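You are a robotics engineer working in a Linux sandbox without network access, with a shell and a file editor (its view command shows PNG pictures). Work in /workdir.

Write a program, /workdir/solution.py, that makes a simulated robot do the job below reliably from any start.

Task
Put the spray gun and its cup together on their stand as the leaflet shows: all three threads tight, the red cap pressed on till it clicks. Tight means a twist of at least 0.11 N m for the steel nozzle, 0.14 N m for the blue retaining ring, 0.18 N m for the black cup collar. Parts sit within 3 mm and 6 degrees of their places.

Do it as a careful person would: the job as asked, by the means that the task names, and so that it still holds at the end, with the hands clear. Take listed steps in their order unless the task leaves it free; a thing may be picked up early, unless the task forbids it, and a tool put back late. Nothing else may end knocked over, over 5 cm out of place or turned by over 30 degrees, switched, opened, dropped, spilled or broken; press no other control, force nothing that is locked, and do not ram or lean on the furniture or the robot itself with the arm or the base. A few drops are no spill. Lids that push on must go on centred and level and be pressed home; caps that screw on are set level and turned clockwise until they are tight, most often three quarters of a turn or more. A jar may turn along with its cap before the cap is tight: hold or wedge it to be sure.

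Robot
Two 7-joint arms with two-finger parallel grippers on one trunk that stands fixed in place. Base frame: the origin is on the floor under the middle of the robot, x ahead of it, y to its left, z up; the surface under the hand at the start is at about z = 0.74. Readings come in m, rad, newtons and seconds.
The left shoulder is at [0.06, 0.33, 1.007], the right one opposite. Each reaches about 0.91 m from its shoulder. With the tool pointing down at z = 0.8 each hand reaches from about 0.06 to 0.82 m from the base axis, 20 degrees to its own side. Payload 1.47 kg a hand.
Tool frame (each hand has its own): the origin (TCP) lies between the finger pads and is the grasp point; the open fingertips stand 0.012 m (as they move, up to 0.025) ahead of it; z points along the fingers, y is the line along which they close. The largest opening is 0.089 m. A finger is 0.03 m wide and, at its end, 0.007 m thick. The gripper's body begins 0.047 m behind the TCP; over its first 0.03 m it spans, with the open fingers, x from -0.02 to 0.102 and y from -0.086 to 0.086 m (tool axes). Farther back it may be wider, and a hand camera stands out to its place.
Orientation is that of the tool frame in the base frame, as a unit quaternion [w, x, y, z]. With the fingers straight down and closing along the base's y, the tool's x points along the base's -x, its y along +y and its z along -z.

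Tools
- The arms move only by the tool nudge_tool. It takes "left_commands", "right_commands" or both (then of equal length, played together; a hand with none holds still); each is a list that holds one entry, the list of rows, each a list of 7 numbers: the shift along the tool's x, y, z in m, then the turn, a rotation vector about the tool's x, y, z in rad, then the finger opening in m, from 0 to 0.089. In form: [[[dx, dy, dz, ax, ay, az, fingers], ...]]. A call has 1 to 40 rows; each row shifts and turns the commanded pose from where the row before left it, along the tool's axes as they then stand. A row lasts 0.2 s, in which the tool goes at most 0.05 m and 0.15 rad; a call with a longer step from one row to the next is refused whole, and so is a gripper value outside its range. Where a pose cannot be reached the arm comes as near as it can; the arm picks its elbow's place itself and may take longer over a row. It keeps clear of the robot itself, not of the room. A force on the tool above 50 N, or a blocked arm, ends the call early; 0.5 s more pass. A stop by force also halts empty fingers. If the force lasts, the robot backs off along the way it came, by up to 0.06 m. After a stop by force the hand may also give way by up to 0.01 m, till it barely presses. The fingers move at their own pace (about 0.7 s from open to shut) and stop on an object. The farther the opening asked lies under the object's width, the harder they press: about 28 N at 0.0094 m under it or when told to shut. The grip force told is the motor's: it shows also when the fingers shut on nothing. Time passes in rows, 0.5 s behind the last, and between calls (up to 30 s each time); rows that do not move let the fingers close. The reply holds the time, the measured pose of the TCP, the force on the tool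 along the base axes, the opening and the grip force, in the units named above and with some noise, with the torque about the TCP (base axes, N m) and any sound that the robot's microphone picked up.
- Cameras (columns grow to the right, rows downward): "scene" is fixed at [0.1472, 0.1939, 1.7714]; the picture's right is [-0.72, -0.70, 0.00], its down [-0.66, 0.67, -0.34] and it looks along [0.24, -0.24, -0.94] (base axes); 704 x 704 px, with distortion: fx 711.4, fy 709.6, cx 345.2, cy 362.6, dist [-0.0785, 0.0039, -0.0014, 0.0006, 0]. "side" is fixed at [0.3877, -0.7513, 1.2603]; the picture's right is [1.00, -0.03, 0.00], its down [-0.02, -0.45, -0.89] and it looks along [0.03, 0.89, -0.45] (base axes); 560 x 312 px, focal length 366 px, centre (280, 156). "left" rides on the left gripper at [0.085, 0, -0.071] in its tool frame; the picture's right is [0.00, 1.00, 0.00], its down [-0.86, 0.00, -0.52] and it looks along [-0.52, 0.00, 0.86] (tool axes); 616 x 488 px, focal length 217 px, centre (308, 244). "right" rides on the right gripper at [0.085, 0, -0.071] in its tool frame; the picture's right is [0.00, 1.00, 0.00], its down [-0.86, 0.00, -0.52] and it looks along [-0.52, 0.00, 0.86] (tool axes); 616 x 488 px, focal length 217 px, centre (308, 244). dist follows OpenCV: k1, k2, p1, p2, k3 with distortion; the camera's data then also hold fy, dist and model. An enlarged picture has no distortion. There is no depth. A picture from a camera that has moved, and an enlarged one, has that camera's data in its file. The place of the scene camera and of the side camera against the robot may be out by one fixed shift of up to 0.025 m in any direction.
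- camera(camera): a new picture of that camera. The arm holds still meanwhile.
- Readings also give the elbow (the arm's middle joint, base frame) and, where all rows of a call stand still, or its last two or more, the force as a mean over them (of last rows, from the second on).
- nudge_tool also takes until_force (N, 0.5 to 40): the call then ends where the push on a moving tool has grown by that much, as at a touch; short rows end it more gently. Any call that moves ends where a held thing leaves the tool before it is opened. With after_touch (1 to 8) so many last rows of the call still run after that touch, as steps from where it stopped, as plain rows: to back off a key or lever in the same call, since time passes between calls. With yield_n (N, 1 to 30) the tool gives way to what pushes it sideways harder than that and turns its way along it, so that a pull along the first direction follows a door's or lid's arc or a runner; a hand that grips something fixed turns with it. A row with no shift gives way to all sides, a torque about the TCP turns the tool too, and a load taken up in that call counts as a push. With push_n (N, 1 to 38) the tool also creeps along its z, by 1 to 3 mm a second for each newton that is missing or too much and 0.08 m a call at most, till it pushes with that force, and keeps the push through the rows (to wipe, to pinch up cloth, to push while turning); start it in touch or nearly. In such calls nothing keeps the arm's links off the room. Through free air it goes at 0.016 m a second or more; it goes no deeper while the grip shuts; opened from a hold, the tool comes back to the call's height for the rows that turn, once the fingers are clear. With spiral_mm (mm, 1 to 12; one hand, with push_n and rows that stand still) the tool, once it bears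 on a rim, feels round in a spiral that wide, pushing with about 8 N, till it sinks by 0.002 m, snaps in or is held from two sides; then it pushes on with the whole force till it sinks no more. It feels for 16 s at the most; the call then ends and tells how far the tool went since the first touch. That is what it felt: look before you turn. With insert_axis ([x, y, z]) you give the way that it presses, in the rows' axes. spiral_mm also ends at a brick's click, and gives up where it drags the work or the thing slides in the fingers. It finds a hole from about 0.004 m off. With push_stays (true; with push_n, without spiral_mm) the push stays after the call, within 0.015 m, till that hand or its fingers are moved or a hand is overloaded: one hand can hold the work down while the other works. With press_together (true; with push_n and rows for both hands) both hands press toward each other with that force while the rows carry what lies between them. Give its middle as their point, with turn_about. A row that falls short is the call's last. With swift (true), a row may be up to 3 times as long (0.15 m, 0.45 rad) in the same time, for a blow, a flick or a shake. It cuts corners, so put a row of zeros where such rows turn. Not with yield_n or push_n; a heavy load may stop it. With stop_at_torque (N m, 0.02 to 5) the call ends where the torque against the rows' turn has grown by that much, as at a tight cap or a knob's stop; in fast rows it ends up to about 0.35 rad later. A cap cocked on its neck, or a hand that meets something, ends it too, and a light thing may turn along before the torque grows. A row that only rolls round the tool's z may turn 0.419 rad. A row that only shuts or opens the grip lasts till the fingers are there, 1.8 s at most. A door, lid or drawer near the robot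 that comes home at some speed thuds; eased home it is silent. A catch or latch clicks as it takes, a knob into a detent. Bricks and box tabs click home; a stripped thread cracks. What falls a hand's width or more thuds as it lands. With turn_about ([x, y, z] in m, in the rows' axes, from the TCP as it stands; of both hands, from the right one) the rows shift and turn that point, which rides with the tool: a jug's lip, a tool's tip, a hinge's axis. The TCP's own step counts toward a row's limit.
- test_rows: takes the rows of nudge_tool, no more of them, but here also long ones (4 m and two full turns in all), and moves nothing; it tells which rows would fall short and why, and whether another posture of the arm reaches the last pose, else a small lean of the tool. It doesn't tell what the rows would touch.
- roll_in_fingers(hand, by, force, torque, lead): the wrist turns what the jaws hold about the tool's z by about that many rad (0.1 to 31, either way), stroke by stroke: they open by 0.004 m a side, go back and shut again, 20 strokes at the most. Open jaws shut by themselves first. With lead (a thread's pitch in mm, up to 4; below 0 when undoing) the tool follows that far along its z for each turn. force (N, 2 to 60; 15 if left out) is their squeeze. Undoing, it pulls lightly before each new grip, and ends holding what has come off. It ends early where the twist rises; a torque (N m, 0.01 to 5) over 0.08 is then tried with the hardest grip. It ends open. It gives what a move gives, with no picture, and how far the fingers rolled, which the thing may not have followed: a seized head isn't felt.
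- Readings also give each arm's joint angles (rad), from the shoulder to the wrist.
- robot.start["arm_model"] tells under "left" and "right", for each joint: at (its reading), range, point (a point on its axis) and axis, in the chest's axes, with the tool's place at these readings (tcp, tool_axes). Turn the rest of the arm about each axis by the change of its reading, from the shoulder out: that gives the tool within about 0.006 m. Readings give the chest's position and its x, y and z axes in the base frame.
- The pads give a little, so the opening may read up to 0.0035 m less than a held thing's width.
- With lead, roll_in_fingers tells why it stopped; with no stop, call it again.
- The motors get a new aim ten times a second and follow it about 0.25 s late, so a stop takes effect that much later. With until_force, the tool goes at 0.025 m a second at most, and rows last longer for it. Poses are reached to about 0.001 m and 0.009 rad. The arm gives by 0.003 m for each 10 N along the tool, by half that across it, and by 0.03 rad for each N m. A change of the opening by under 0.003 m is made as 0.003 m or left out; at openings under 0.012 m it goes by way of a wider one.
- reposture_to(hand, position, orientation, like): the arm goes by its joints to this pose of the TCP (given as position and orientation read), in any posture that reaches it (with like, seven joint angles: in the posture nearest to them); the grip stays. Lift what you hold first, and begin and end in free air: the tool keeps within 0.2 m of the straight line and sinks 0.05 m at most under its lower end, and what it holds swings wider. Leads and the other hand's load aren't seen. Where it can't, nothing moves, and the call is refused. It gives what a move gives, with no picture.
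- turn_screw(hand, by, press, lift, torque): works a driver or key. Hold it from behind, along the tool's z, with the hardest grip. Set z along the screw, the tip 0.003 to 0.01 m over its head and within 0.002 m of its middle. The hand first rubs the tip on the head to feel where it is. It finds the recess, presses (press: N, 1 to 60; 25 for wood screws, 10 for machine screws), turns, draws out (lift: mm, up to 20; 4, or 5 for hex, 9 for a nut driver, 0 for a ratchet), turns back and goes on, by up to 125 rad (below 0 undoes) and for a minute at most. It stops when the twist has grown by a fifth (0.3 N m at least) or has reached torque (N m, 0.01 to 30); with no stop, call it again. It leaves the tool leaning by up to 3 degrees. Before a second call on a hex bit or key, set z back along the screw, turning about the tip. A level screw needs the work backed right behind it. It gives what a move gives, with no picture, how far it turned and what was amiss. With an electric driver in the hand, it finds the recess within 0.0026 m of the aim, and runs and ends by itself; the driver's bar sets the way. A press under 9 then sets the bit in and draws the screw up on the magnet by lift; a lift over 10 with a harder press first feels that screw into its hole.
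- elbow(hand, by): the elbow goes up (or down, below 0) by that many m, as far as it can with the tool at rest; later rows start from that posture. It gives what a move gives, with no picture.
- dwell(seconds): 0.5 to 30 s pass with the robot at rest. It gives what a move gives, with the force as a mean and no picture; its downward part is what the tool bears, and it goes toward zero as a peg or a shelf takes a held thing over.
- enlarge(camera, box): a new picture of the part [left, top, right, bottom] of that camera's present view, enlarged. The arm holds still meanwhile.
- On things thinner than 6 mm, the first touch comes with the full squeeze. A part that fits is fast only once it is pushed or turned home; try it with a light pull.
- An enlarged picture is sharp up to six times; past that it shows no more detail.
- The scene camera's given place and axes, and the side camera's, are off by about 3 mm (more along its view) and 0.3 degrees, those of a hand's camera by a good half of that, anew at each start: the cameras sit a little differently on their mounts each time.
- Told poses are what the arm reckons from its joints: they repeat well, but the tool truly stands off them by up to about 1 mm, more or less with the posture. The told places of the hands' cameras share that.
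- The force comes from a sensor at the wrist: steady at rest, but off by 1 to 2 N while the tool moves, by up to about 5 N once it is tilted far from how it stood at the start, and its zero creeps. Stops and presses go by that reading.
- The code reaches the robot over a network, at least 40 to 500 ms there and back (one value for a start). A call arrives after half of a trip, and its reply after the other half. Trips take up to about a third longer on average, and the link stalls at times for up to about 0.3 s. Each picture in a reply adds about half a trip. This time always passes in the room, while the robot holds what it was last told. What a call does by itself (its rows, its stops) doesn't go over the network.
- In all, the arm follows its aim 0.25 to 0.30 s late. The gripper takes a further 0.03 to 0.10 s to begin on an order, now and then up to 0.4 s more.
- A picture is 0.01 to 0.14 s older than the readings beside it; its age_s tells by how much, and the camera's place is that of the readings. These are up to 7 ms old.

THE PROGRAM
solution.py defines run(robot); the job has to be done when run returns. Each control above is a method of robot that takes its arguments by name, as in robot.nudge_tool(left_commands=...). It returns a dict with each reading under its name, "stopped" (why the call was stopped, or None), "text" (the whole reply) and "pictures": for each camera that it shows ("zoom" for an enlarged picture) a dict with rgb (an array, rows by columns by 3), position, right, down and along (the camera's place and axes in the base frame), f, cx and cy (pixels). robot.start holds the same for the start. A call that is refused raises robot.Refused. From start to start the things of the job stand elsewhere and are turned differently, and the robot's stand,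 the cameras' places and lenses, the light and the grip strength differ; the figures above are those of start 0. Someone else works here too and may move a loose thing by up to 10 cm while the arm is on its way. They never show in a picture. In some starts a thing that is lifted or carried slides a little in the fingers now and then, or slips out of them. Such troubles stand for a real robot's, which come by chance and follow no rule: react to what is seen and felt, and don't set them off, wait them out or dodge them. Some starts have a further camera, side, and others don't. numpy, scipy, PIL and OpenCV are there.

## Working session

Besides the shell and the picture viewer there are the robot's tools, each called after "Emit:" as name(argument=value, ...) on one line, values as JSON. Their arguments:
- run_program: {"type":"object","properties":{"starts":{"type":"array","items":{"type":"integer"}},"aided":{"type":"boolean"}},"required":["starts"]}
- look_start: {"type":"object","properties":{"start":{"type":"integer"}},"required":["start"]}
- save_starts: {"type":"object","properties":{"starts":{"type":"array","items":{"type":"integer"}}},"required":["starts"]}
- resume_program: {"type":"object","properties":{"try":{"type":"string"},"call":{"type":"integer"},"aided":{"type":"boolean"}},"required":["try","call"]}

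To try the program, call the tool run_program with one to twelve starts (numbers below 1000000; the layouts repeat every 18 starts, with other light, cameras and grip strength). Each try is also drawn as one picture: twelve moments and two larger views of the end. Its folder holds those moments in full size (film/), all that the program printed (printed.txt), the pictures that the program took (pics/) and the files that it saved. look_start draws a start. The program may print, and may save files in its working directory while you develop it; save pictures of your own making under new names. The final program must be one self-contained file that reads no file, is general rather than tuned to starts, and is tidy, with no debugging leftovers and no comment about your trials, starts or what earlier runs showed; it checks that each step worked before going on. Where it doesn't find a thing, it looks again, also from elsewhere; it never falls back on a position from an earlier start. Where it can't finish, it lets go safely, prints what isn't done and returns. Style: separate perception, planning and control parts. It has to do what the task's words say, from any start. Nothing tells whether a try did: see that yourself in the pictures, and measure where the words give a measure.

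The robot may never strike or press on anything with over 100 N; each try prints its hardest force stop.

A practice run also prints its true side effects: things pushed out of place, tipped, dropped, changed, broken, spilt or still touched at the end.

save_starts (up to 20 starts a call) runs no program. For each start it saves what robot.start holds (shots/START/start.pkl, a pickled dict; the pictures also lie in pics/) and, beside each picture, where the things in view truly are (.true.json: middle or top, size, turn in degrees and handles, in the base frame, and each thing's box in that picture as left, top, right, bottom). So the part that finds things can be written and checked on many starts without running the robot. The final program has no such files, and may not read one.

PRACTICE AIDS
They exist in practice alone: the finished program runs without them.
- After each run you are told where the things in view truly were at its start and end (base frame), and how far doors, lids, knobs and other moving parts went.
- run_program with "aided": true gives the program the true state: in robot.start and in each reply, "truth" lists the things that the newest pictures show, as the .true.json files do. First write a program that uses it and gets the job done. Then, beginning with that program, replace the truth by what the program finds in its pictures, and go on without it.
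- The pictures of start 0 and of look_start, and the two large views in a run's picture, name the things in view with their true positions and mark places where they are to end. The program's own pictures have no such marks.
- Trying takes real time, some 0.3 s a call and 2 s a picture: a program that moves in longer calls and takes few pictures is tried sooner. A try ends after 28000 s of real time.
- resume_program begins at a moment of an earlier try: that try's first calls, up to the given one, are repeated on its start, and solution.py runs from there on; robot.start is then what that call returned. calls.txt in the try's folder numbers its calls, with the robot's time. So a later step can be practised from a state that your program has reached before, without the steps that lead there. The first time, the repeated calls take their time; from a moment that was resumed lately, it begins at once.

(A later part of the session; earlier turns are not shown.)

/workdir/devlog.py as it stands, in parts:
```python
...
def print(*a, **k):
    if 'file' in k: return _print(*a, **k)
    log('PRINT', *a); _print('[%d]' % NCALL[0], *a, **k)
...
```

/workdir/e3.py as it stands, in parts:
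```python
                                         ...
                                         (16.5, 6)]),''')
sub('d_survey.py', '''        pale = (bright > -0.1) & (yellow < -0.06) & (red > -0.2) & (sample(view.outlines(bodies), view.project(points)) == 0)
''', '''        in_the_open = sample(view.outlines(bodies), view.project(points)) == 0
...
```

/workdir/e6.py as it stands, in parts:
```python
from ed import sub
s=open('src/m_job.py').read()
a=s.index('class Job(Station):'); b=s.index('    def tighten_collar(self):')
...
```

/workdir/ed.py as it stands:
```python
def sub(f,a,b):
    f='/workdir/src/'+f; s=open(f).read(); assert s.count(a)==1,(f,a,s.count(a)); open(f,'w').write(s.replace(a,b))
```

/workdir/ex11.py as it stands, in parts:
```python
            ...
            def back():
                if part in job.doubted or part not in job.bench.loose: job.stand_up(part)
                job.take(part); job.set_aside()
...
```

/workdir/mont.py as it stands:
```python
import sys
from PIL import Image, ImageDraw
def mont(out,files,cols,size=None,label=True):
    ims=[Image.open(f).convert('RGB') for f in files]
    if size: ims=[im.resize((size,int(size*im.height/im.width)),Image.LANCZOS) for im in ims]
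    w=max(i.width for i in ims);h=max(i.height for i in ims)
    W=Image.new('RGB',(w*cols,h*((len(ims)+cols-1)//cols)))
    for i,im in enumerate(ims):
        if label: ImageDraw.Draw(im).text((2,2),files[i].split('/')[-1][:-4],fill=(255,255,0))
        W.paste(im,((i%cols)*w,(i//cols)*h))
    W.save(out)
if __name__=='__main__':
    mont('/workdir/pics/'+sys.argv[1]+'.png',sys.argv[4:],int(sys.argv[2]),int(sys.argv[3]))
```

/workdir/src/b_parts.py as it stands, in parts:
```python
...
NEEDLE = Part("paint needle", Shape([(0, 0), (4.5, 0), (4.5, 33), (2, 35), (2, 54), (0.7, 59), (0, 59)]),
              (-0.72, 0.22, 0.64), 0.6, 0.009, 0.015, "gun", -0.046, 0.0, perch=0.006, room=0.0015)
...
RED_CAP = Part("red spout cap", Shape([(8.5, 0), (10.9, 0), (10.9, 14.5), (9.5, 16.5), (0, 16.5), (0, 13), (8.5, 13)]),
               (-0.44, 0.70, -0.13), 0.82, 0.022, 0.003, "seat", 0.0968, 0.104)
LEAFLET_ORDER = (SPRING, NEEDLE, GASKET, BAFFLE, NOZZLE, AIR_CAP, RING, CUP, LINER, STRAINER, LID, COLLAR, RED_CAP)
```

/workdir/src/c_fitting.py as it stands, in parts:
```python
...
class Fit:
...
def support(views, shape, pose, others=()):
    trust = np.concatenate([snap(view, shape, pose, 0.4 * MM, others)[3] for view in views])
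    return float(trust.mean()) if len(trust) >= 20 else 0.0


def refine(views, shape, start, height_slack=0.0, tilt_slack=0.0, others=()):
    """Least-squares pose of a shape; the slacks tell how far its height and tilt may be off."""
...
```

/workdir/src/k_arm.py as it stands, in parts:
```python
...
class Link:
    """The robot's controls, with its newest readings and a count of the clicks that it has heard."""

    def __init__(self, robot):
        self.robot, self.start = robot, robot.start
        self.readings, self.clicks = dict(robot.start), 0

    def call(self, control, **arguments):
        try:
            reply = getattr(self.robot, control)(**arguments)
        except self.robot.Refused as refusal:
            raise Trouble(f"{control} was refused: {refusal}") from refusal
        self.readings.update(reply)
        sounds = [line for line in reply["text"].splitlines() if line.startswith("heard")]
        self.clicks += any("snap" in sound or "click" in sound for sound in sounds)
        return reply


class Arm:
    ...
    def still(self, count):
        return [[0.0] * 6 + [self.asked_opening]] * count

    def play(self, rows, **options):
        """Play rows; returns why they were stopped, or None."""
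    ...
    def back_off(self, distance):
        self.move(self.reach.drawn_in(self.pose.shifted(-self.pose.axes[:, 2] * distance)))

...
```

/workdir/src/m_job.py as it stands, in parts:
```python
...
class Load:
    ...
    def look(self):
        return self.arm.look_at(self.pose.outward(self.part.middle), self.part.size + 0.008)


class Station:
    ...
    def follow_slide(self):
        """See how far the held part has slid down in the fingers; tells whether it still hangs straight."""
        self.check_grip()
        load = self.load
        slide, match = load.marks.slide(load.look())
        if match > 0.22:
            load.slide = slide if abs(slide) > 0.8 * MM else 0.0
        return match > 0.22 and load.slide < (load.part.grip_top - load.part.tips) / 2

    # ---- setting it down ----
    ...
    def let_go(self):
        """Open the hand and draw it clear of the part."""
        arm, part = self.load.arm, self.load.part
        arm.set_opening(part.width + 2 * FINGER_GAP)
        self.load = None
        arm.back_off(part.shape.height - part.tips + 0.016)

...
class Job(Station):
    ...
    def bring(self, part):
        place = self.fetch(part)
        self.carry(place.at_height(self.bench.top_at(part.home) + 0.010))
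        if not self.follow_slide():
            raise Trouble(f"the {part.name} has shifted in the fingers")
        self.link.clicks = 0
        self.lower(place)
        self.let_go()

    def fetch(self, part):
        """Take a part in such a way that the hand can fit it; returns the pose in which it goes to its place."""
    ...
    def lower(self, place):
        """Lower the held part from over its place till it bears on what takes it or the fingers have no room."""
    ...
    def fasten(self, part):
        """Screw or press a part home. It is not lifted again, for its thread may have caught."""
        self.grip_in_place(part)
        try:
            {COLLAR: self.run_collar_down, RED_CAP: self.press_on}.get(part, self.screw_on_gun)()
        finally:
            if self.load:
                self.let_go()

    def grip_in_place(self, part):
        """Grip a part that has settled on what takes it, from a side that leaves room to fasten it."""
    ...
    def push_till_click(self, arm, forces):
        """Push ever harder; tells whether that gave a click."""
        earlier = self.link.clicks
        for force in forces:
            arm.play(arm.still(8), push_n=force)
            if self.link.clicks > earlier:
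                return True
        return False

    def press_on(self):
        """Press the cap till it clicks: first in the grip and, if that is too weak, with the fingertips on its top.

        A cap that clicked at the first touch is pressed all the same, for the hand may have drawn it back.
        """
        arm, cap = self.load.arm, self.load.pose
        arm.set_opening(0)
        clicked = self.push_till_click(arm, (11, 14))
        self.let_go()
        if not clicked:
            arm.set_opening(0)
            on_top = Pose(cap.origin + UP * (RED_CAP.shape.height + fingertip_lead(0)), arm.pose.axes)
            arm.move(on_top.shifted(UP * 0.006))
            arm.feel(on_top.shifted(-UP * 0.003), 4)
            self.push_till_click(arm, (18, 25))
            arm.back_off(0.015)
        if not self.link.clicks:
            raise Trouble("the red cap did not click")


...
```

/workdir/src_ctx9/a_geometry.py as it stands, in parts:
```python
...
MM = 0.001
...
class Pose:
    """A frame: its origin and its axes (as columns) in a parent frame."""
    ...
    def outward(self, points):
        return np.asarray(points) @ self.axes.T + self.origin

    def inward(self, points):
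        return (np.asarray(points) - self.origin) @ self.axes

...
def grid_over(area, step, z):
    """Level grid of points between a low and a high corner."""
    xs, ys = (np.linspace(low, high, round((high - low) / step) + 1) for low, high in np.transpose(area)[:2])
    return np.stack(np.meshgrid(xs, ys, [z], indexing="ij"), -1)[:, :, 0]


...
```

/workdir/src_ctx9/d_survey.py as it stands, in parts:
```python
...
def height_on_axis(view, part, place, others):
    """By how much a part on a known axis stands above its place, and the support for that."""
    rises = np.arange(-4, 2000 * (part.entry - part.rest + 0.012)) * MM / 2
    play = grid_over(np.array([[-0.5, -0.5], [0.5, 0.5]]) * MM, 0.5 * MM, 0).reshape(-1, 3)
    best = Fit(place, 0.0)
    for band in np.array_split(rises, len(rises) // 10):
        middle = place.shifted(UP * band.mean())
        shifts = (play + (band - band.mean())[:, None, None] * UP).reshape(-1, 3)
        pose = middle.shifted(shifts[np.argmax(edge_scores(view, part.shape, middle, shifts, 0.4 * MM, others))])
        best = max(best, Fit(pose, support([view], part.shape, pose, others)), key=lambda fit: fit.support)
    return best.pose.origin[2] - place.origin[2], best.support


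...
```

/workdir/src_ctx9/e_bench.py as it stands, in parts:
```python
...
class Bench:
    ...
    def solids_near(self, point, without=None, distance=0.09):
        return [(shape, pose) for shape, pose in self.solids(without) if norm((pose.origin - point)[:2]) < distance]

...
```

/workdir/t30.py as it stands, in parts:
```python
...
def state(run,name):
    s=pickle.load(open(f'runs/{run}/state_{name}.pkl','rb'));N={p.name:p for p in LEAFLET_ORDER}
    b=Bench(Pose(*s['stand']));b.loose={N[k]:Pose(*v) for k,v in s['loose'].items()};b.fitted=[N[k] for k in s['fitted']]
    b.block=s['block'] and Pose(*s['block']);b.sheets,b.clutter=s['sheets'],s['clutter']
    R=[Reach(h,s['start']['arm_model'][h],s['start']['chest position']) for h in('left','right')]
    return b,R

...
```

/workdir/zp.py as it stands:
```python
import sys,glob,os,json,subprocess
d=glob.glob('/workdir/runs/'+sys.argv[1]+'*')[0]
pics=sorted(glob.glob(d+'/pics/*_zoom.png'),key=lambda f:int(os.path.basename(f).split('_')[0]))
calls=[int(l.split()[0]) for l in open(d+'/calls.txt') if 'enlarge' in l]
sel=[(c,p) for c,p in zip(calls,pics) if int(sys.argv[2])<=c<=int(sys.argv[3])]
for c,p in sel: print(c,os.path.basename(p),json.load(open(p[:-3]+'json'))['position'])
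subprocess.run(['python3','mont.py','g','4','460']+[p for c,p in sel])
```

```bash
cd /workdir && cat dv.py | head -40; sed -n 1,30p t30.py
```

```text
import glob,pickle,sys
exec(''.join(open(f).read() for f in sorted(glob.glob('/workdir/src/[a-y]_*.py'))))
from rect import grid
CAM_IN_TOOL=Pose([0.085,0,-0.071],np.array([[0,1,0],[-0.8566,0,-0.516],[-0.516,0,0.8566]]).T)
def loadview(f,opening=0.0887,err=np.zeros(6)):
    p=pickle.load(open(f,'rb'))
    if isinstance(p,dict):
        cam=Pose(p['position'],np.stack([p['right'],p['down'],p['along']],1))
        return View(p,cam*CAM_IN_TOOL.inverse(),opening,err)
    return p
def overlay(view,shape,pose,others=(),size=450,text='',pad=1.35,gamma=0.75):
    pts,n,found,tr=snap(view,shape,pose,0.4*MM,others)
    allp=view.project(pose.outward(shape.edges(pose.inward(view.camera.origin))[0]))
    c=(allp.min(0)+allp.max(0))/2;h=(allp.max(0)-allp.min(0)).max()/2*pad;k=size/2/h
    M=np.array([[k,0,size/2-k*(c[0]-.5)-.5],[0,k,size/2-k*(c[1]-.5)-.5]])
    im=cv2.warpAffine(np.ascontiguousarray(view.rgb[:,:,::-1]),M,(size,size),flags=cv2.INTER_CUBIC)
    im=(255*(im/255.)**gamma).astype('uint8')
    for p,t in zip(view.project(pose.outward(pts)),tr):
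        q=(p-c)*k+size/2-.5
        cv2.circle(im,(int(q[0]*16),int(q[1]*16)),12,(0,255,0) if t>0.5 else (255,0,255),-1,cv2.LINE_AA,4)
    cv2.putText(im,text,(2,12),0,0.45,(0,0,0),3);cv2.putText(im,text,(2,12),0,0.45,(0,255,255))
    return im
def lv(f,err=None):
    d=pickle.load(open(f,'rb'));v=View(d['pic'],Pose(*d['tool']),d['opening'],np.zeros(6) if err is None else err)
    if err is None: v.camera=Pose(*d['camera'])
    return v
def lj(f):
    d=pickle.load(open(f+'.pkl','rb'));v=View({**d['pic'],'rgb':cv2.imread(f+'.jpg')[:,:,::-1].copy()},Pose(*d['tool']),d['opening'],np.zeros(6));v.camera=Pose(*d['camera']);return v
np.set_printoptions(precision=2,suppress=True,linewidth=200)
from t18 import *
def state(run,name):
    s=pickle.load(open(f'runs/{run}/state_{name}.pkl','rb'));N={p.name:p for p in LEAFLET_ORDER}
    b=Bench(Pose(*s['stand']));b.loose={N[k]:Pose(*v) for k,v in s['loose'].items()};b.fitted=[N[k] for k in s['fitted']]
    b.block=s['block'] and Pose(*s['block']);b.sheets,b.clutter=s['sheets'],s['clutter']
    R=[Reach(h,s['start']['arm_model'][h],s['start']['chest position']) for h in('left','right')]
    return b,R

def plot(points,centre,extra=None,k=4000,size=700):
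    im=np.full((size,size,3),255,'uint8')
    for p in points[np.argsort(points[:,2])]:
        c=cv2.applyColorMap(np.uint8([[np.clip((p[2]-BENCH)/0.05,0,1)*255]]),cv2.COLORMAP_JET)[0,0].tolist()
        cv2.circle(im,(int(size/2+(p[0]-centre[0])*k),int(size/2-(p[1]-centre[1])*k)),3,c,-1)
    for p in [] if extra is None else extra: cv2.circle(im,(int(size/2+(p[0]-centre[0])*k),int(size/2-(p[1]-centre[1])*k)),1,(0,0,0),-1)
    return im
if __name__=='__main__':
    b,R=state('033_start148','white_gasket');f=b.loose[GASKET].origin
    a=plot(b.obstacles(GASKET),f,Pose(f).outward(GASKET.shape.rims()))
    name,o,ax,ob=pickle.load(open('runs/033_start152/pinch_112.pkl','rb'));pose=Pose(o,ax);m=pose.outward(NEEDLE.middle)
    cv2.imwrite('pics/g.png',np.hstack([a,plot(ob,m,pose.outward(NEEDLE.shape.rims()))]))
```

```bash
cd /workdir && python3 - <<'E'
from ed import sub
sub('d_survey.py', '''    """By how much a part on a known axis stands above its place, and the support for that."""
''', '''    """By how much a part on a known axis stands above its place, and the support for that.

    The higher the part is over the seat, the more the cup's play may put it off that axis.
    """
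''')
sub('d_survey.py', "    play = grid_over(np.array([[-0.5, -0.5], [0.5, 0.5]]) * MM, 0.5 * MM, 0).reshape(-1, 3)\n    best = Fit(place, 0.0)",
"    off_axis = (1 + max(part.rest, 0) // 0.03) * 0.5 * MM\n    play = grid_over(np.array([[-1, -1], [1, 1]]) * off_axis, 0.5 * MM, 0).reshape(-1, 3)\n    best = Fit(place, 0.0)")
E
grep -n -A6 "def grid_over" src/*.py
cat > t41.py <<'E'
from t30 import *
import re,time,os
N={p.name:p for p in LEAFLET_ORDER}
rows=[]
for d in sorted(glob.glob('runs/041_*')+glob.glob('runs/037_*')):
    for l in open(d+'/log.txt'):
        m=re.match(r'\[\d+\]\s+fitted (.*) (v\d+) rise (\S+) support (\S+) true \((\[.*\]), (\d+)',l)
        if not m or N[m[1]].rest<0.03: continue
        part=N[m[1]];off=np.array(eval(m[5]))*MM
        v=lj(f'{d}/{m[2]}');tr=[t for t in pickle.load(open(f'{d}/{m[2]}.pkl','rb'))['truth'] if t['name']==part.name][0]
        place=Pose(np.r_[tr['centre'][:2],tr['foot_top_z'][0]]-off)
        b,R=state(d[5:],'_'.join(part.name.split()[-2:]));b.loose.pop(part,None)
        t=time.time();r=height_on_axis(v,part,place,b.solids_near(place.origin))
        rows.append((part.name,d[5:],m[2],float(m[3]),float(m[4]),r[0]*1000,r[1],off*1000,time.time()-t))
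for n in N:
    R=[r for r in rows if r[0]==n]
    if not R: continue
    print(n,'old rise',np.sort([r[3] for r in R])[[0,1,-2,-1]],'new',np.sort([r[5] for r in R])[[0,1,-2,-1]],'old sup',np.sort([r[4] for r in R])[:4],'new',np.sort([r[6] for r in R])[:4],'t %.1f'%np.mean([r[8] for r in R]))
    for r in R:
        if r[6]<0.55 or abs(r[5]-r[7][2])>2: print('   ',r)
E
timeout 550 python3 t41.py
```

```text
src/a_geometry.py:168:def grid_over(area, step, z):
src/a_geometry.py-169-    """Level grid of points between a low and a high corner."""
src/a_geometry.py-170-    xs, ys = (np.linspace(low, high, round((high - low) / step) + 1) for low, high in np.transpose(area)[:2])
src/a_geometry.py-171-    return np.stack(np.meshgrid(xs, ys, [z], indexing="ij"), -1)[:, :, 0]
src/a_geometry.py-172-
src/a_geometry.py-173-
src/a_geometry.py-174-def box_corners(boxes):
green strainer old rise [-2.  -1.5  0.5  0.5] new [-1.  -1.   0.5  0.5] old sup [0.44 0.54 0.57 0.64] new [0.7  0.76 0.76 0.77] t 0.3
yellow cup lid old rise [-2. -1.  1.  1.] new [-0.5 -0.5  1.   1. ] old sup [0.31 0.34 0.49 0.67] new [0.77 0.78 0.78 0.78] t 0.3
black cup collar old rise [-1.  -0.5  2.5  3. ] new [-1.  -1.   0.5  1.5] old sup [0.54 0.57 0.61 0.62] new [0.66 0.7  0.72 0.73] t 0.3
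red spout cap old rise [-1.5 -0.5  1.5  2.5] new [-0.5 -0.5  2.   3.5] old sup [0.3  0.35 0.77 0.82] new [0.8  0.81 0.81 0.82] t 0.2
    ('red spout cap', '037_start173', 'v391', -0.5, 0.35, np.float64(3.5000000000000586), 0.8959970237725632, array([2. , 0.5, 0.2]), 0.19707989692687988)
```

```bash
cd /workdir && python3 - <<'E'
from ed import sub
sub('m_job.py', '''        self.lower(place)
        self.let_go()
''', '''        self.lower(place)
        if part is not RED_CAP:         # it is pressed on in the same grip; all else settles by itself first
            self.let_go()
''')
sub('m_job.py', '''        self.grip_in_place(part)
        try:''', '''        if not self.load:
            self.grip_in_place(part)
        try:''')
sub('m_job.py', '''        """Push ever harder; tells whether that gave a click."""
        earlier = self.link.clicks
        for force in forces:
            arm.play(arm.still(8), push_n=force)
            if self.link.clicks > earlier:
                return True
        return False

    def press_on(self):
        """Press the cap till it clicks: first in the grip and, if that is too weak, with the fingertips on its top.

        A cap that clicked at the first touch is pressed all the same, for the hand may have drawn it back.
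        """
''', '''        for force in forces:
            if not self.link.heard_click:
                arm.play(arm.still(8), push_n=force)
        return self.link.heard_click

    def press_on(self):
        """Press the cap till it clicks: first in the grip and, if that is too weak, with the fingertips on its top."""
''')
sub('m_job.py', '''            self.push_till_click(arm, (18, 25))
            arm.back_off(0.015)
        if not self.link.clicks:''', '''            clicked = self.push_till_click(arm, (18, 24, 30))
            arm.back_off(0.015)
        if not clicked:''')
sub('m_job.py', "        self.link.clicks = 0\n", "        self.link.heard_click = False\n")
sub('k_arm.py', "with its newest readings and a count of the clicks that it has heard.", "with its newest readings and whether it has heard a click.")
sub('k_arm.py', "self.readings, self.clicks = dict(robot.start), 0", "self.readings, self.heard_click = dict(robot.start), False")
sub('k_arm.py', "self.clicks += any(", "self.heard_click |= any(")
E
grep -n "def press_on" -B8 -A18 src/m_job.py; for s in 200 201 202 203 204 205 206 208 209 210 211; do echo -n "$s: "; tail -14 runs/039_start$s/calls.txt | awk '{printf "%s:%s ", $2,substr($4,1,3)}'; echo; done
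```

```text
656-    # ---- the red cap ----
657-
658-    def push_till_click(self, arm, forces):
659-        for force in forces:
660-            if not self.link.heard_click:
661-                arm.play(arm.still(8), push_n=force)
662-        return self.link.heard_click
663-
664:    def press_on(self):
665-        """Press the cap till it clicks: first in the grip and, if that is too weak, with the fingertips on its top."""
666-        arm, cap = self.load.arm, self.load.pose
667-        arm.set_opening(0)
668-        clicked = self.push_till_click(arm, (11, 14))
669-        self.let_go()
670-        if not clicked:
671-            arm.set_opening(0)
672-            on_top = Pose(cap.origin + UP * (RED_CAP.shape.height + fingertip_lead(0)), arm.pose.axes)
673-            arm.move(on_top.shifted(UP * 0.006))
674-            arm.feel(on_top.shifted(-UP * 0.003), 4)
675-            clicked = self.push_till_click(arm, (18, 24, 30))
676-            arm.back_off(0.015)
677-        if not clicked:
678-            raise Trouble("the red cap did not click")
679-
680-
681-def run(robot):
682-    job = Job(robot)
200: 847.5:nud 849.3:nud 849.4:enl 852.2:nud 853.9:nud 855.1:nud 857.4:nud 859.2:nud 860.5:nud 861.7:nud 861.8:enl 863.8:nud 866.2:rep 867.4:nud 
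201: 975.4:enl 976.5:nud 977.5:nud 980.1:nud 980.1:enl 981.4:nud 983.6:nud 985.4:nud 986.6:nud 987.8:nud 987.9:enl 989.8:nud 992.4:rep 993.5:nud 
202: 984.9:nud 985.9:nud 987.0:nud 989.4:nud 989.5:enl 990.9:nud 993.2:nud 995.0:nud 996.3:nud 997.5:nud 997.6:enl 999.6:nud 1002.2:rep 1003.4:nud 
203: 1005.5:nud 1006.8:nud 1008.1:nud 1010.7:nud 1011.0:enl 1012.7:nud 1015.2:nud 1017.2:nud 1018.8:nud 1020.5:nud 1020.8:enl 1023.1:nud 1025.7:rep 1027.2:nud 
204: 1281.9:nud 1283.0:nud 1284.1:nud 1286.2:nud 1286.4:enl 1287.8:nud 1290.1:nud 1292.0:nud 1293.3:nud 1294.6:nud 1294.8:enl 1296.8:nud 1299.1:rep 1300.4:nud 
205: 921.5:nud 922.7:nud 923.9:nud 926.4:nud 926.7:enl 928.2:nud 930.6:nud 932.6:nud 934.0:nud 935.4:nud 935.6:enl 937.8:nud 940.9:rep 942.4:nud 
206: 838.5:enl 839.6:nud 841.6:nud 841.8:enl 859.6:nud 861.1:nud 862.4:nud 864.3:nud 865.5:nud 866.8:nud 866.9:enl 868.8:nud 871.5:rep 872.8:nud 
208: 859.4:nud 860.5:nud 861.7:nud 864.2:nud 864.4:enl 865.8:nud 868.0:nud 870.0:nud 871.2:nud 872.5:nud 872.7:enl 874.7:nud 877.1:rep 878.4:nud 
209: 1028.9:nud 1030.1:nud 1031.2:nud 1033.8:nud 1034.0:enl 1035.5:nud 1037.9:nud 1039.9:nud 1041.3:nud 1042.7:nud 1042.9:enl 1045.1:nud 1047.4:rep 1048.8:nud 
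210: 882.4:nud 883.6:nud 884.8:nud 887.4:nud 887.7:enl 889.2:nud 891.6:nud 893.6:nud 895.0:nud 896.4:nud 896.7:enl 898.9:nud 901.4:rep 902.8:nud 
211: 1026.5:nud 1027.8:nud 1029.8:nud 1030.1:enl 1048.1:nud 1049.7:nud 1050.0:enl 1051.6:nud 1053.3:nud 1054.7:nud 1055.0:enl 1057.2:nud 1059.9:rep 1061.3:nud 
```

```bash
cd /workdir; grep -H "in hand" runs/041_*/log.txt runs/037_*/log.txt runs/033_*/log.txt | awk '{for(i=1;i<=NF;i++) if($i=="match") s=$(i+1); if (s<0.4) print}' | sed 's/runs.//; s/.log.txt//; s/ in hand//' | cut -c1-150; grep -H "fitted red" runs/033_*/log.txt runs/027_*/log.txt | sed 's/.*true//' | tr '\n' ' '
```

```text
041_start212:[77]   paint needle v077 w 0.0092 slide 0.0 match 0.37 true ([-0.5, 0.1, 0.1], 0)
041_start213:[80]   paint needle v080 w 0.0092 slide -0.2 match 0.20 true ([-0.8, 0.4, -0.1], 0)
041_start216:[344]   black cup collar v344 w 0.0595 slide 0.0 match 0.37 true ([0.2, -0.7, 0.4], 1)
041_start217:[78]   paint needle v078 w 0.0092 slide -0.2 match 0.29 true ([-0.0, -0.0, -0.3], 0)
037_start170:[334]   black cup collar v334 w 0.0593 slide -1.5 match 0.36 true ([1.5, 0.7, -0.6], 0)
037_start171:[168]   steel nozzle v168 w 0.0213 slide 3.3 match 0.33 true ([-0.0, 0.1, 4.8], 4)
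037_start171:[354]   black cup collar v354 w 0.0595 slide -0.5 match 0.25 true ([1.4, -0.4, -0.1], 0)
037_start173:[322]   black cup collar v322 w 0.0592 slide 0.0 match 0.25 true ([0.9, 0.3, -0.3], 0)
037_start174:[339]   black cup collar v339 w 0.0588 slide -0.5 match 0.39 true ([0.7, 0.3, 0.5], 1)
037_start175:[348]   black cup collar v348 w 0.0596 slide 0.2 match 0.35 true ([1.0, 0.6, -0.0], 0)
037_start176:[344]   black cup collar v344 w 0.06 slide 0.8 match 0.37 true ([0.7, -0.4, 0.2], 1)
037_start177:[362]   black cup collar v362 w 0.0592 slide 0.0 match 0.35 true ([-0.0, -0.1, -0.3], 0)
033_start144:[348]   black cup collar v348 w 0.0591 slide -0.2 match 0.35 true ([-0.1, -0.2, -1.2], 0)
033_start145:[343]   black cup collar v343 w 0.0592 slide -1.5 match 0.34 true ([0.8, 0.9, 5.2], 7)
033_start145:[346]   black cup collar v346 w 0.0587 slide -1.0 match 0.29 true ([1.0, 0.3, -0.9], 0)
 ([0.5, -0.5, 0.2], 0, -68.0)  ([0.6, 1.2, 0.2], 0, -126.0)  ([0.6, 1.2, 0.2], 0, -126.0)  ([0.5, -0.6, -96.8], 0, -61.0)  ([0.5, -0.6, -96.8], 0, -61.0)  ([0.5, -0.6, -96.8], 0, -61.0)  ([0.5, -0.6, -96.8], 0, -61.0)  ([-0.1, 0.6, 0.2], 0, 65.0)  ([0.9, -1.1, 0.2], 0, 54.0)  ([0.5, -0.4, 0.2], 0, 133.0)  ([1.4, 0.4, 0.2], 0, 178.0)  ([-0.2, -0.1, 0.2], 0, -127.0)  ([0.8, -0.1, 0.2], 0, 72.0)  ([0.1, -1.0, 0.2], 0, -115.0)  ([0.7, 1.1, 0.2], 0, 178.0)  ([-0.5, 0.1, 0.2], 0, 149.0)  ([1.2, 1.5, 0.2], 0, 52.0)  ([1.2, 1.5, 0.2], 0, 52.0)  ([1.2, 1.5, 0.2], 0, 52.0) 
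```

```bash
cd /workdir && cat > t42.py <<'E'
from t30 import *
import re
N={p.name:p for p in LEAFLET_ORDER}
rows=[]
for d in sorted(glob.glob('runs/041_*')+glob.glob('runs/037_*')+glob.glob('runs/033_*')+glob.glob('runs/040_*')):
    for l in open(d+'/log.txt'):
        m=re.match(r'\[\d+\]\s+in hand (.*) (v\d+) w \S+ slide (\S+) match (\S+) true \((\[.*\]), (\d+)',l)
        if not m: continue
        part=N[m[1]];off=np.array(eval(m[5]))*MM;match=float(m[4]);tilt=int(m[6])
        if match>0.45 and part is not NEEDLE and tilt<5 and abs(off[2])<0.003: continue
        v=lj(f'{d}/{m[2]}');tr=[t for t in pickle.load(open(f'{d}/{m[2]}.pkl','rb'))['truth'] if t['name']==part.name][0]
        pose=Pose(v.tool.outward(v.tool.inward(np.r_[tr['centre'][:2],tr['foot_top_z'][0]])-off))
        rows.append((part.name,d[5:],m[2],m[3],match,round(support([v],part.shape,pose),2),round(refine([v],part.shape,pose).support,2),(off*1000).round(1).tolist(),tilt))
for r in sorted(rows): print(*r)
E
timeout 550 python3 t42.py | cut -c1-120; python3 zp.py 2>&1 | tail -1; grep -c . runs/043_start233/calls.txt
```

```text
black baffle ring 033_start154 v129 -0.5 0.43 0.67 0.75 [0.9, -0.3, -0.4] 0
black cup collar 033_start144 v348 -0.2 0.35 0.52 0.56 [-0.1, -0.2, -1.2] 0
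black cup collar 033_start145 v343 -1.5 0.34 0.3 0.33 [0.8, 0.9, 5.2] 7
black cup collar 033_start145 v346 -1.0 0.29 0.32 0.55 [1.0, 0.3, -0.9] 0
black cup collar 037_start170 v334 -1.5 0.36 0.4 0.46 [1.5, 0.7, -0.6] 0
black cup collar 037_start171 v354 -0.5 0.25 0.26 0.59 [1.4, -0.4, -0.1] 0
black cup collar 037_start173 v322 0.0 0.25 0.44 0.58 [0.9, 0.3, -0.3] 0
black cup collar 037_start174 v339 -0.5 0.39 0.46 0.51 [0.7, 0.3, 0.5] 1
black cup collar 037_start175 v348 0.2 0.35 0.36 0.54 [1.0, 0.6, -0.0] 0
black cup collar 037_start176 v344 0.8 0.37 0.34 0.35 [0.7, -0.4, 0.2] 1
black cup collar 037_start176 v347 -1.0 0.44 0.44 0.44 [1.3, -0.6, -0.9] 1
black cup collar 037_start177 v362 0.0 0.35 0.32 0.6 [-0.0, -0.1, -0.3] 0
black cup collar 037_start182 v326 -0.5 0.4 0.49 0.6 [0.5, -0.1, -0.3] 0
black cup collar 041_start212 v337 0.8 0.45 0.35 0.57 [0.7, 0.6, 0.1] 0
black cup collar 041_start216 v344 0.0 0.37 0.41 0.49 [0.2, -0.7, 0.4] 1
black cup collar 041_start217 v345 1.0 0.41 0.38 0.45 [0.2, -0.1, 2.6] 2
blue retaining ring 033_start144 v235 0.2 0.45 0.5 0.63 [-0.0, -0.0, 0.8] 0
blue retaining ring 033_start145 v228 -0.8 0.41 0.43 0.63 [-0.3, -0.3, 0.8] 0
blue retaining ring 033_start150 v326 1.2 0.4 0.33 0.66 [1.1, 0.7, 0.7] 0
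blue retaining ring 033_start154 v222 12.2 0.67 0.1 0.11 [-0.5, -0.1, 12.8] 1
blue retaining ring 033_start154 v228 12.2 0.4 0.23 0.23 [-0.5, 0.4, 13.4] 0
blue retaining ring 037_start165 v246 0.5 0.4 0.42 0.64 [0.8, -0.1, 0.4] 0
blue retaining ring 037_start171 v230 5.0 0.62 0.22 0.2 [-0.0, -0.2, 5.0] 1
blue retaining ring 037_start177 v217 -1.2 0.44 0.48 0.5 [0.1, 0.2, 1.8] 5
blue retaining ring 041_start213 v246 0.0 0.45 0.4 0.64 [1.2, -0.2, 0.6] 0
blue retaining ring 041_start218 v290 1.0 0.44 0.31 0.63 [0.7, -0.2, 1.0] 0
brass air cap 033_start147 v180 3.3 0.81 0.31 0.29 [0.4, 0.1, 3.5] 0
brass air cap 033_start147 v186 3.3 0.81 0.3 0.3 [-0.3, 0.1, 3.7] 0
green strainer 037_start176 v256 6.0 0.6 0.15 0.22 [-0.2, -0.1, 6.8] 2
grey outer cup 033_start151 v241 7.8 0.81 0.2 0.22 [-0.6, -0.0, 8.3] 0
grey outer cup 033_start151 v246 7.8 0.83 0.32 0.31 [0.2, 0.1, 8.2] 0
paint needle 033_start144 v090 0.0 0.67 0.55 0.64 [-0.2, -0.5, 0.2] 0
paint needle 033_start145 v083 0.2 0.59 0.52 0.69 [0.8, -0.2, -0.2] 0
paint needle 033_start146 v077 0.0 0.62 0.24 0.79 [-0.7, 0.7, -0.0] 0
paint needle 033_start147 v078 1.2 0.66 0.25 0.53 [0.5, 0.4, 1.3] 0
paint needle 033_start148 v102 -0.2 0.78 0.69 0.71 [-0.3, -0.2, 0.3] 0
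paint needle 033_start149 v080 0.0 0.54 0.22 0.69 [0.6, -1.1, -0.2] 0
paint needle 033_start150 v080 0.0 0.6 0.53 0.65 [-0.4, 0.6, -0.4] 0
paint needle 033_start151 v077 0.2 0.44 0.35 0.52 [0.6, 0.1, 0.2] 0
paint needle 033_start154 v077 -0.2 0.73 0.42 0.74 [-0.1, 0.8, -0.0] 0
paint needle 033_start154 v080 -0.2 0.75 0.42 0.76 [-0.1, 0.6, -0.0] 0
paint needle 037_start165 v085 0.2 0.41 0.39 0.67 [-0.8, -0.1, -0.1] 0
paint needle 037_start165 v091 0.0 0.41 0.41 0.76 [-0.4, 0.1, 0.0] 1
paint needle 037_start166 v078 0.0 0.63 0.68 0.74 [0.0, 0.3, -0.0] 0
paint needle 037_start170 v080 0.0 0.75 0.73 0.72 [0.7, 0.5, -0.2] 0
paint needle 037_start171 v105 0.0 0.76 0.52 0.67 [-0.3, 0.3, 0.1] 0
paint needle 037_start173 v094 0.0 0.73 0.66 0.66 [0.8, -0.4, -0.1] 0
paint needle 037_start174 v083 0.0 0.62 0.49 0.78 [0.3, 0.4, -0.1] 0
paint needle 037_start175 v081 0.0 0.6 0.46 0.55 [-0.1, 0.7, -0.0] 0
paint needle 037_start176 v077 0.2 0.46 0.62 0.7 [-0.0, 0.2, 0.3] 0
paint needle 037_start176 v081 0.0 0.41 0.75 0.73 [-0.0, -0.1, -0.1] 0
paint needle 037_start177 v082 0.0 0.43 0.53 0.75 [-1.4, 0.4, -0.1] 1
paint needle 037_start178 v077 0.0 0.62 0.51 0.72 [2.0, 0.4, 0.2] 0
paint needle 037_start178 v083 0.0 0.65 0.26 0.59 [1.7, 1.0, 0.2] 0
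paint needle 037_start179 v076 0.2 0.71 0.45 0.69 [-0.6, -0.1, -0.4] 0
paint needle 037_start182 v079 0.0 0.65 0.64 0.68 [-0.5, -0.2, 0.4] 0
paint needle 037_start182 v085 0.0 0.61 0.75 0.77 [-0.1, -0.5, -0.1] 0
paint needle 041_start212 v077 0.0 0.37 0.32 0.61 [-0.5, 0.1, 0.1] 0
paint needle 041_start213 v080 -0.2 0.2 0.66 0.77 [-0.8, 0.4, -0.1] 0
paint needle 041_start213 v120 -0.5 0.8 0.68 0.66 [-1.1, 0.5, 0.0] 1
paint needle 041_start214 v076 1.0 0.69 0.52 0.55 [-1.1, -0.1, 1.7] 0
paint needle 041_start215 v081 -0.2 0.68 0.33 0.76 [-0.8, 0.1, -0.3] 0
paint needle 041_start216 v080 0.0 0.88 0.38 0.67 [0.3, 0.5, -0.3] 0
paint needle 041_start217 v078 -0.2 0.29 0.5 0.72 [-0.0, -0.0, -0.3] 0
paint needle 041_start218 v080 -0.2 0.73 0.42 0.56 [-0.2, 0.0, -0.2] 0
paint needle 041_start225 v075 0.0 0.74 0.34 0.66 [0.4, -0.1, 0.1] 0
red spout cap 033_start146 v372 7.5 0.64 0.19 0.21 [0.9, -0.0, 12.0] 16
red spout cap 033_start146 v375 7.5 0.63 0.21 0.37 [1.1, 0.3, 11.6] 16
red spout cap 033_start146 v378 7.5 0.65 0.24 0.26 [1.0, -0.1, 11.0] 15
red spout cap 033_start146 v381 7.8 0.72 0.19 0.26 [1.2, 0.6, 11.4] 14
red spout cap 037_start176 v405 -1.0 0.64 0.29 0.27 [-1.1, 0.7, 1.5] 6
steel nozzle 037_start171 v168 3.3 0.33 0.2 0.17 [-0.0, 0.1, 4.8] 4
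steel nozzle 037_start171 v171 2.8 0.63 0.17 0.16 [-0.1, 0.2, 3.4] 0
IndexError: list index out of range
539
```

```bash
cd /workdir && python3 - <<'E'
from ed import sub
sub('m_job.py', '''        load = self.load
        slide, match = load.marks.slide(load.look())
        if match > 0.22:
            load.slide = slide if abs(slide) > 0.8 * MM else 0.0
        return match > 0.22 and load.slide < (load.part.grip_top - load.part.tips) / 2
''', '''        load, view = self.load, self.load.look()
        slide, match = load.marks.slide(view)
        if match < 0.22:                # the marks fade against some backgrounds; its outline may still be seen
            return refine([view], load.part.shape, load.pose).support > 0.5
        load.slide = slide if abs(slide) > 0.8 * MM else 0.0
        return load.slide < (load.part.grip_top - load.part.tips) / 2
''')
E
./build.sh && awk 'length>120' solution.py | wc -l && python3 -m pyflakes solution.py; cp solution.py final_v3.py; diff final_v2.py final_v3.py
```

```text
2232 solution.py
0
751c751,754
<     """By how much a part on a known axis stands above its place, and the support for that."""
---
>     """By how much a part on a known axis stands above its place, and the support for that.
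> 
>     The higher the part is over the seat, the more the cup's play may put it off that axis.
>     """
753c756,757
<     play = grid_over(np.array([[-0.5, -0.5], [0.5, 0.5]]) * MM, 0.5 * MM, 0).reshape(-1, 3)
---
>     off_axis = (1 + max(part.rest, 0) // 0.03) * 0.5 * MM
>     play = grid_over(np.array([[-1, -1], [1, 1]]) * off_axis, 0.5 * MM, 0).reshape(-1, 3)
1388c1392
<     """The robot's controls, with its newest readings and a count of the clicks that it has heard."""
---
>     """The robot's controls, with its newest readings and whether it has heard a click."""
1392c1396
<         self.readings, self.clicks = dict(robot.start), 0
---
>         self.readings, self.heard_click = dict(robot.start), False
1401c1405
<         self.clicks += any("snap" in sound or "click" in sound for sound in sounds)
---
>         self.heard_click |= any("snap" in sound or "click" in sound for sound in sounds)
1749,1753c1753,1758
<         load = self.load
<         slide, match = load.marks.slide(load.look())
<         if match > 0.22:
<             load.slide = slide if abs(slide) > 0.8 * MM else 0.0
<         return match > 0.22 and load.slide < (load.part.grip_top - load.part.tips) / 2
---
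>         load, view = self.load, self.load.look()
>         slide, match = load.marks.slide(view)
>         if match < 0.22:                # the marks fade against some backgrounds; its outline may still be seen
>             return refine([view], load.part.shape, load.pose).support > 0.5
>         load.slide = slide if abs(slide) > 0.8 * MM else 0.0
>         return load.slide < (load.part.grip_top - load.part.tips) / 2
2011c2016
<         self.link.clicks = 0
---
>         self.link.heard_click = False
2013c2018,2019
<         self.let_go()
---
>         if part is not RED_CAP:         # it is pressed on in the same grip; all else settles by itself first
>             self.let_go()
2081c2087,2088
<         self.grip_in_place(part)
---
>         if not self.load:
>             self.grip_in_place(part)
2195,2196d2201
<         """Push ever harder; tells whether that gave a click."""
<         earlier = self.link.clicks
2198,2201c2203,2205
<             arm.play(arm.still(8), push_n=force)
<             if self.link.clicks > earlier:
<                 return True
<         return False
---
>             if not self.link.heard_click:
>                 arm.play(arm.still(8), push_n=force)
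>         return self.link.heard_click
2204,2207c2208
<         """Press the cap till it clicks: first in the grip and, if that is too weak, with the fingertips on its top.
< 
<         A cap that clicked at the first touch is pressed all the same, for the hand may have drawn it back.
<         """
---
>         """Press the cap till it clicks: first in the grip and, if that is too weak, with the fingertips on its top."""
2217c2218
<             self.push_till_click(arm, (18, 25))
---
>             clicked = self.push_till_click(arm, (18, 24, 30))
2219c2220
<         if not self.link.clicks:
---
>         if not clicked:
python3.13: No module named pyflakes
```

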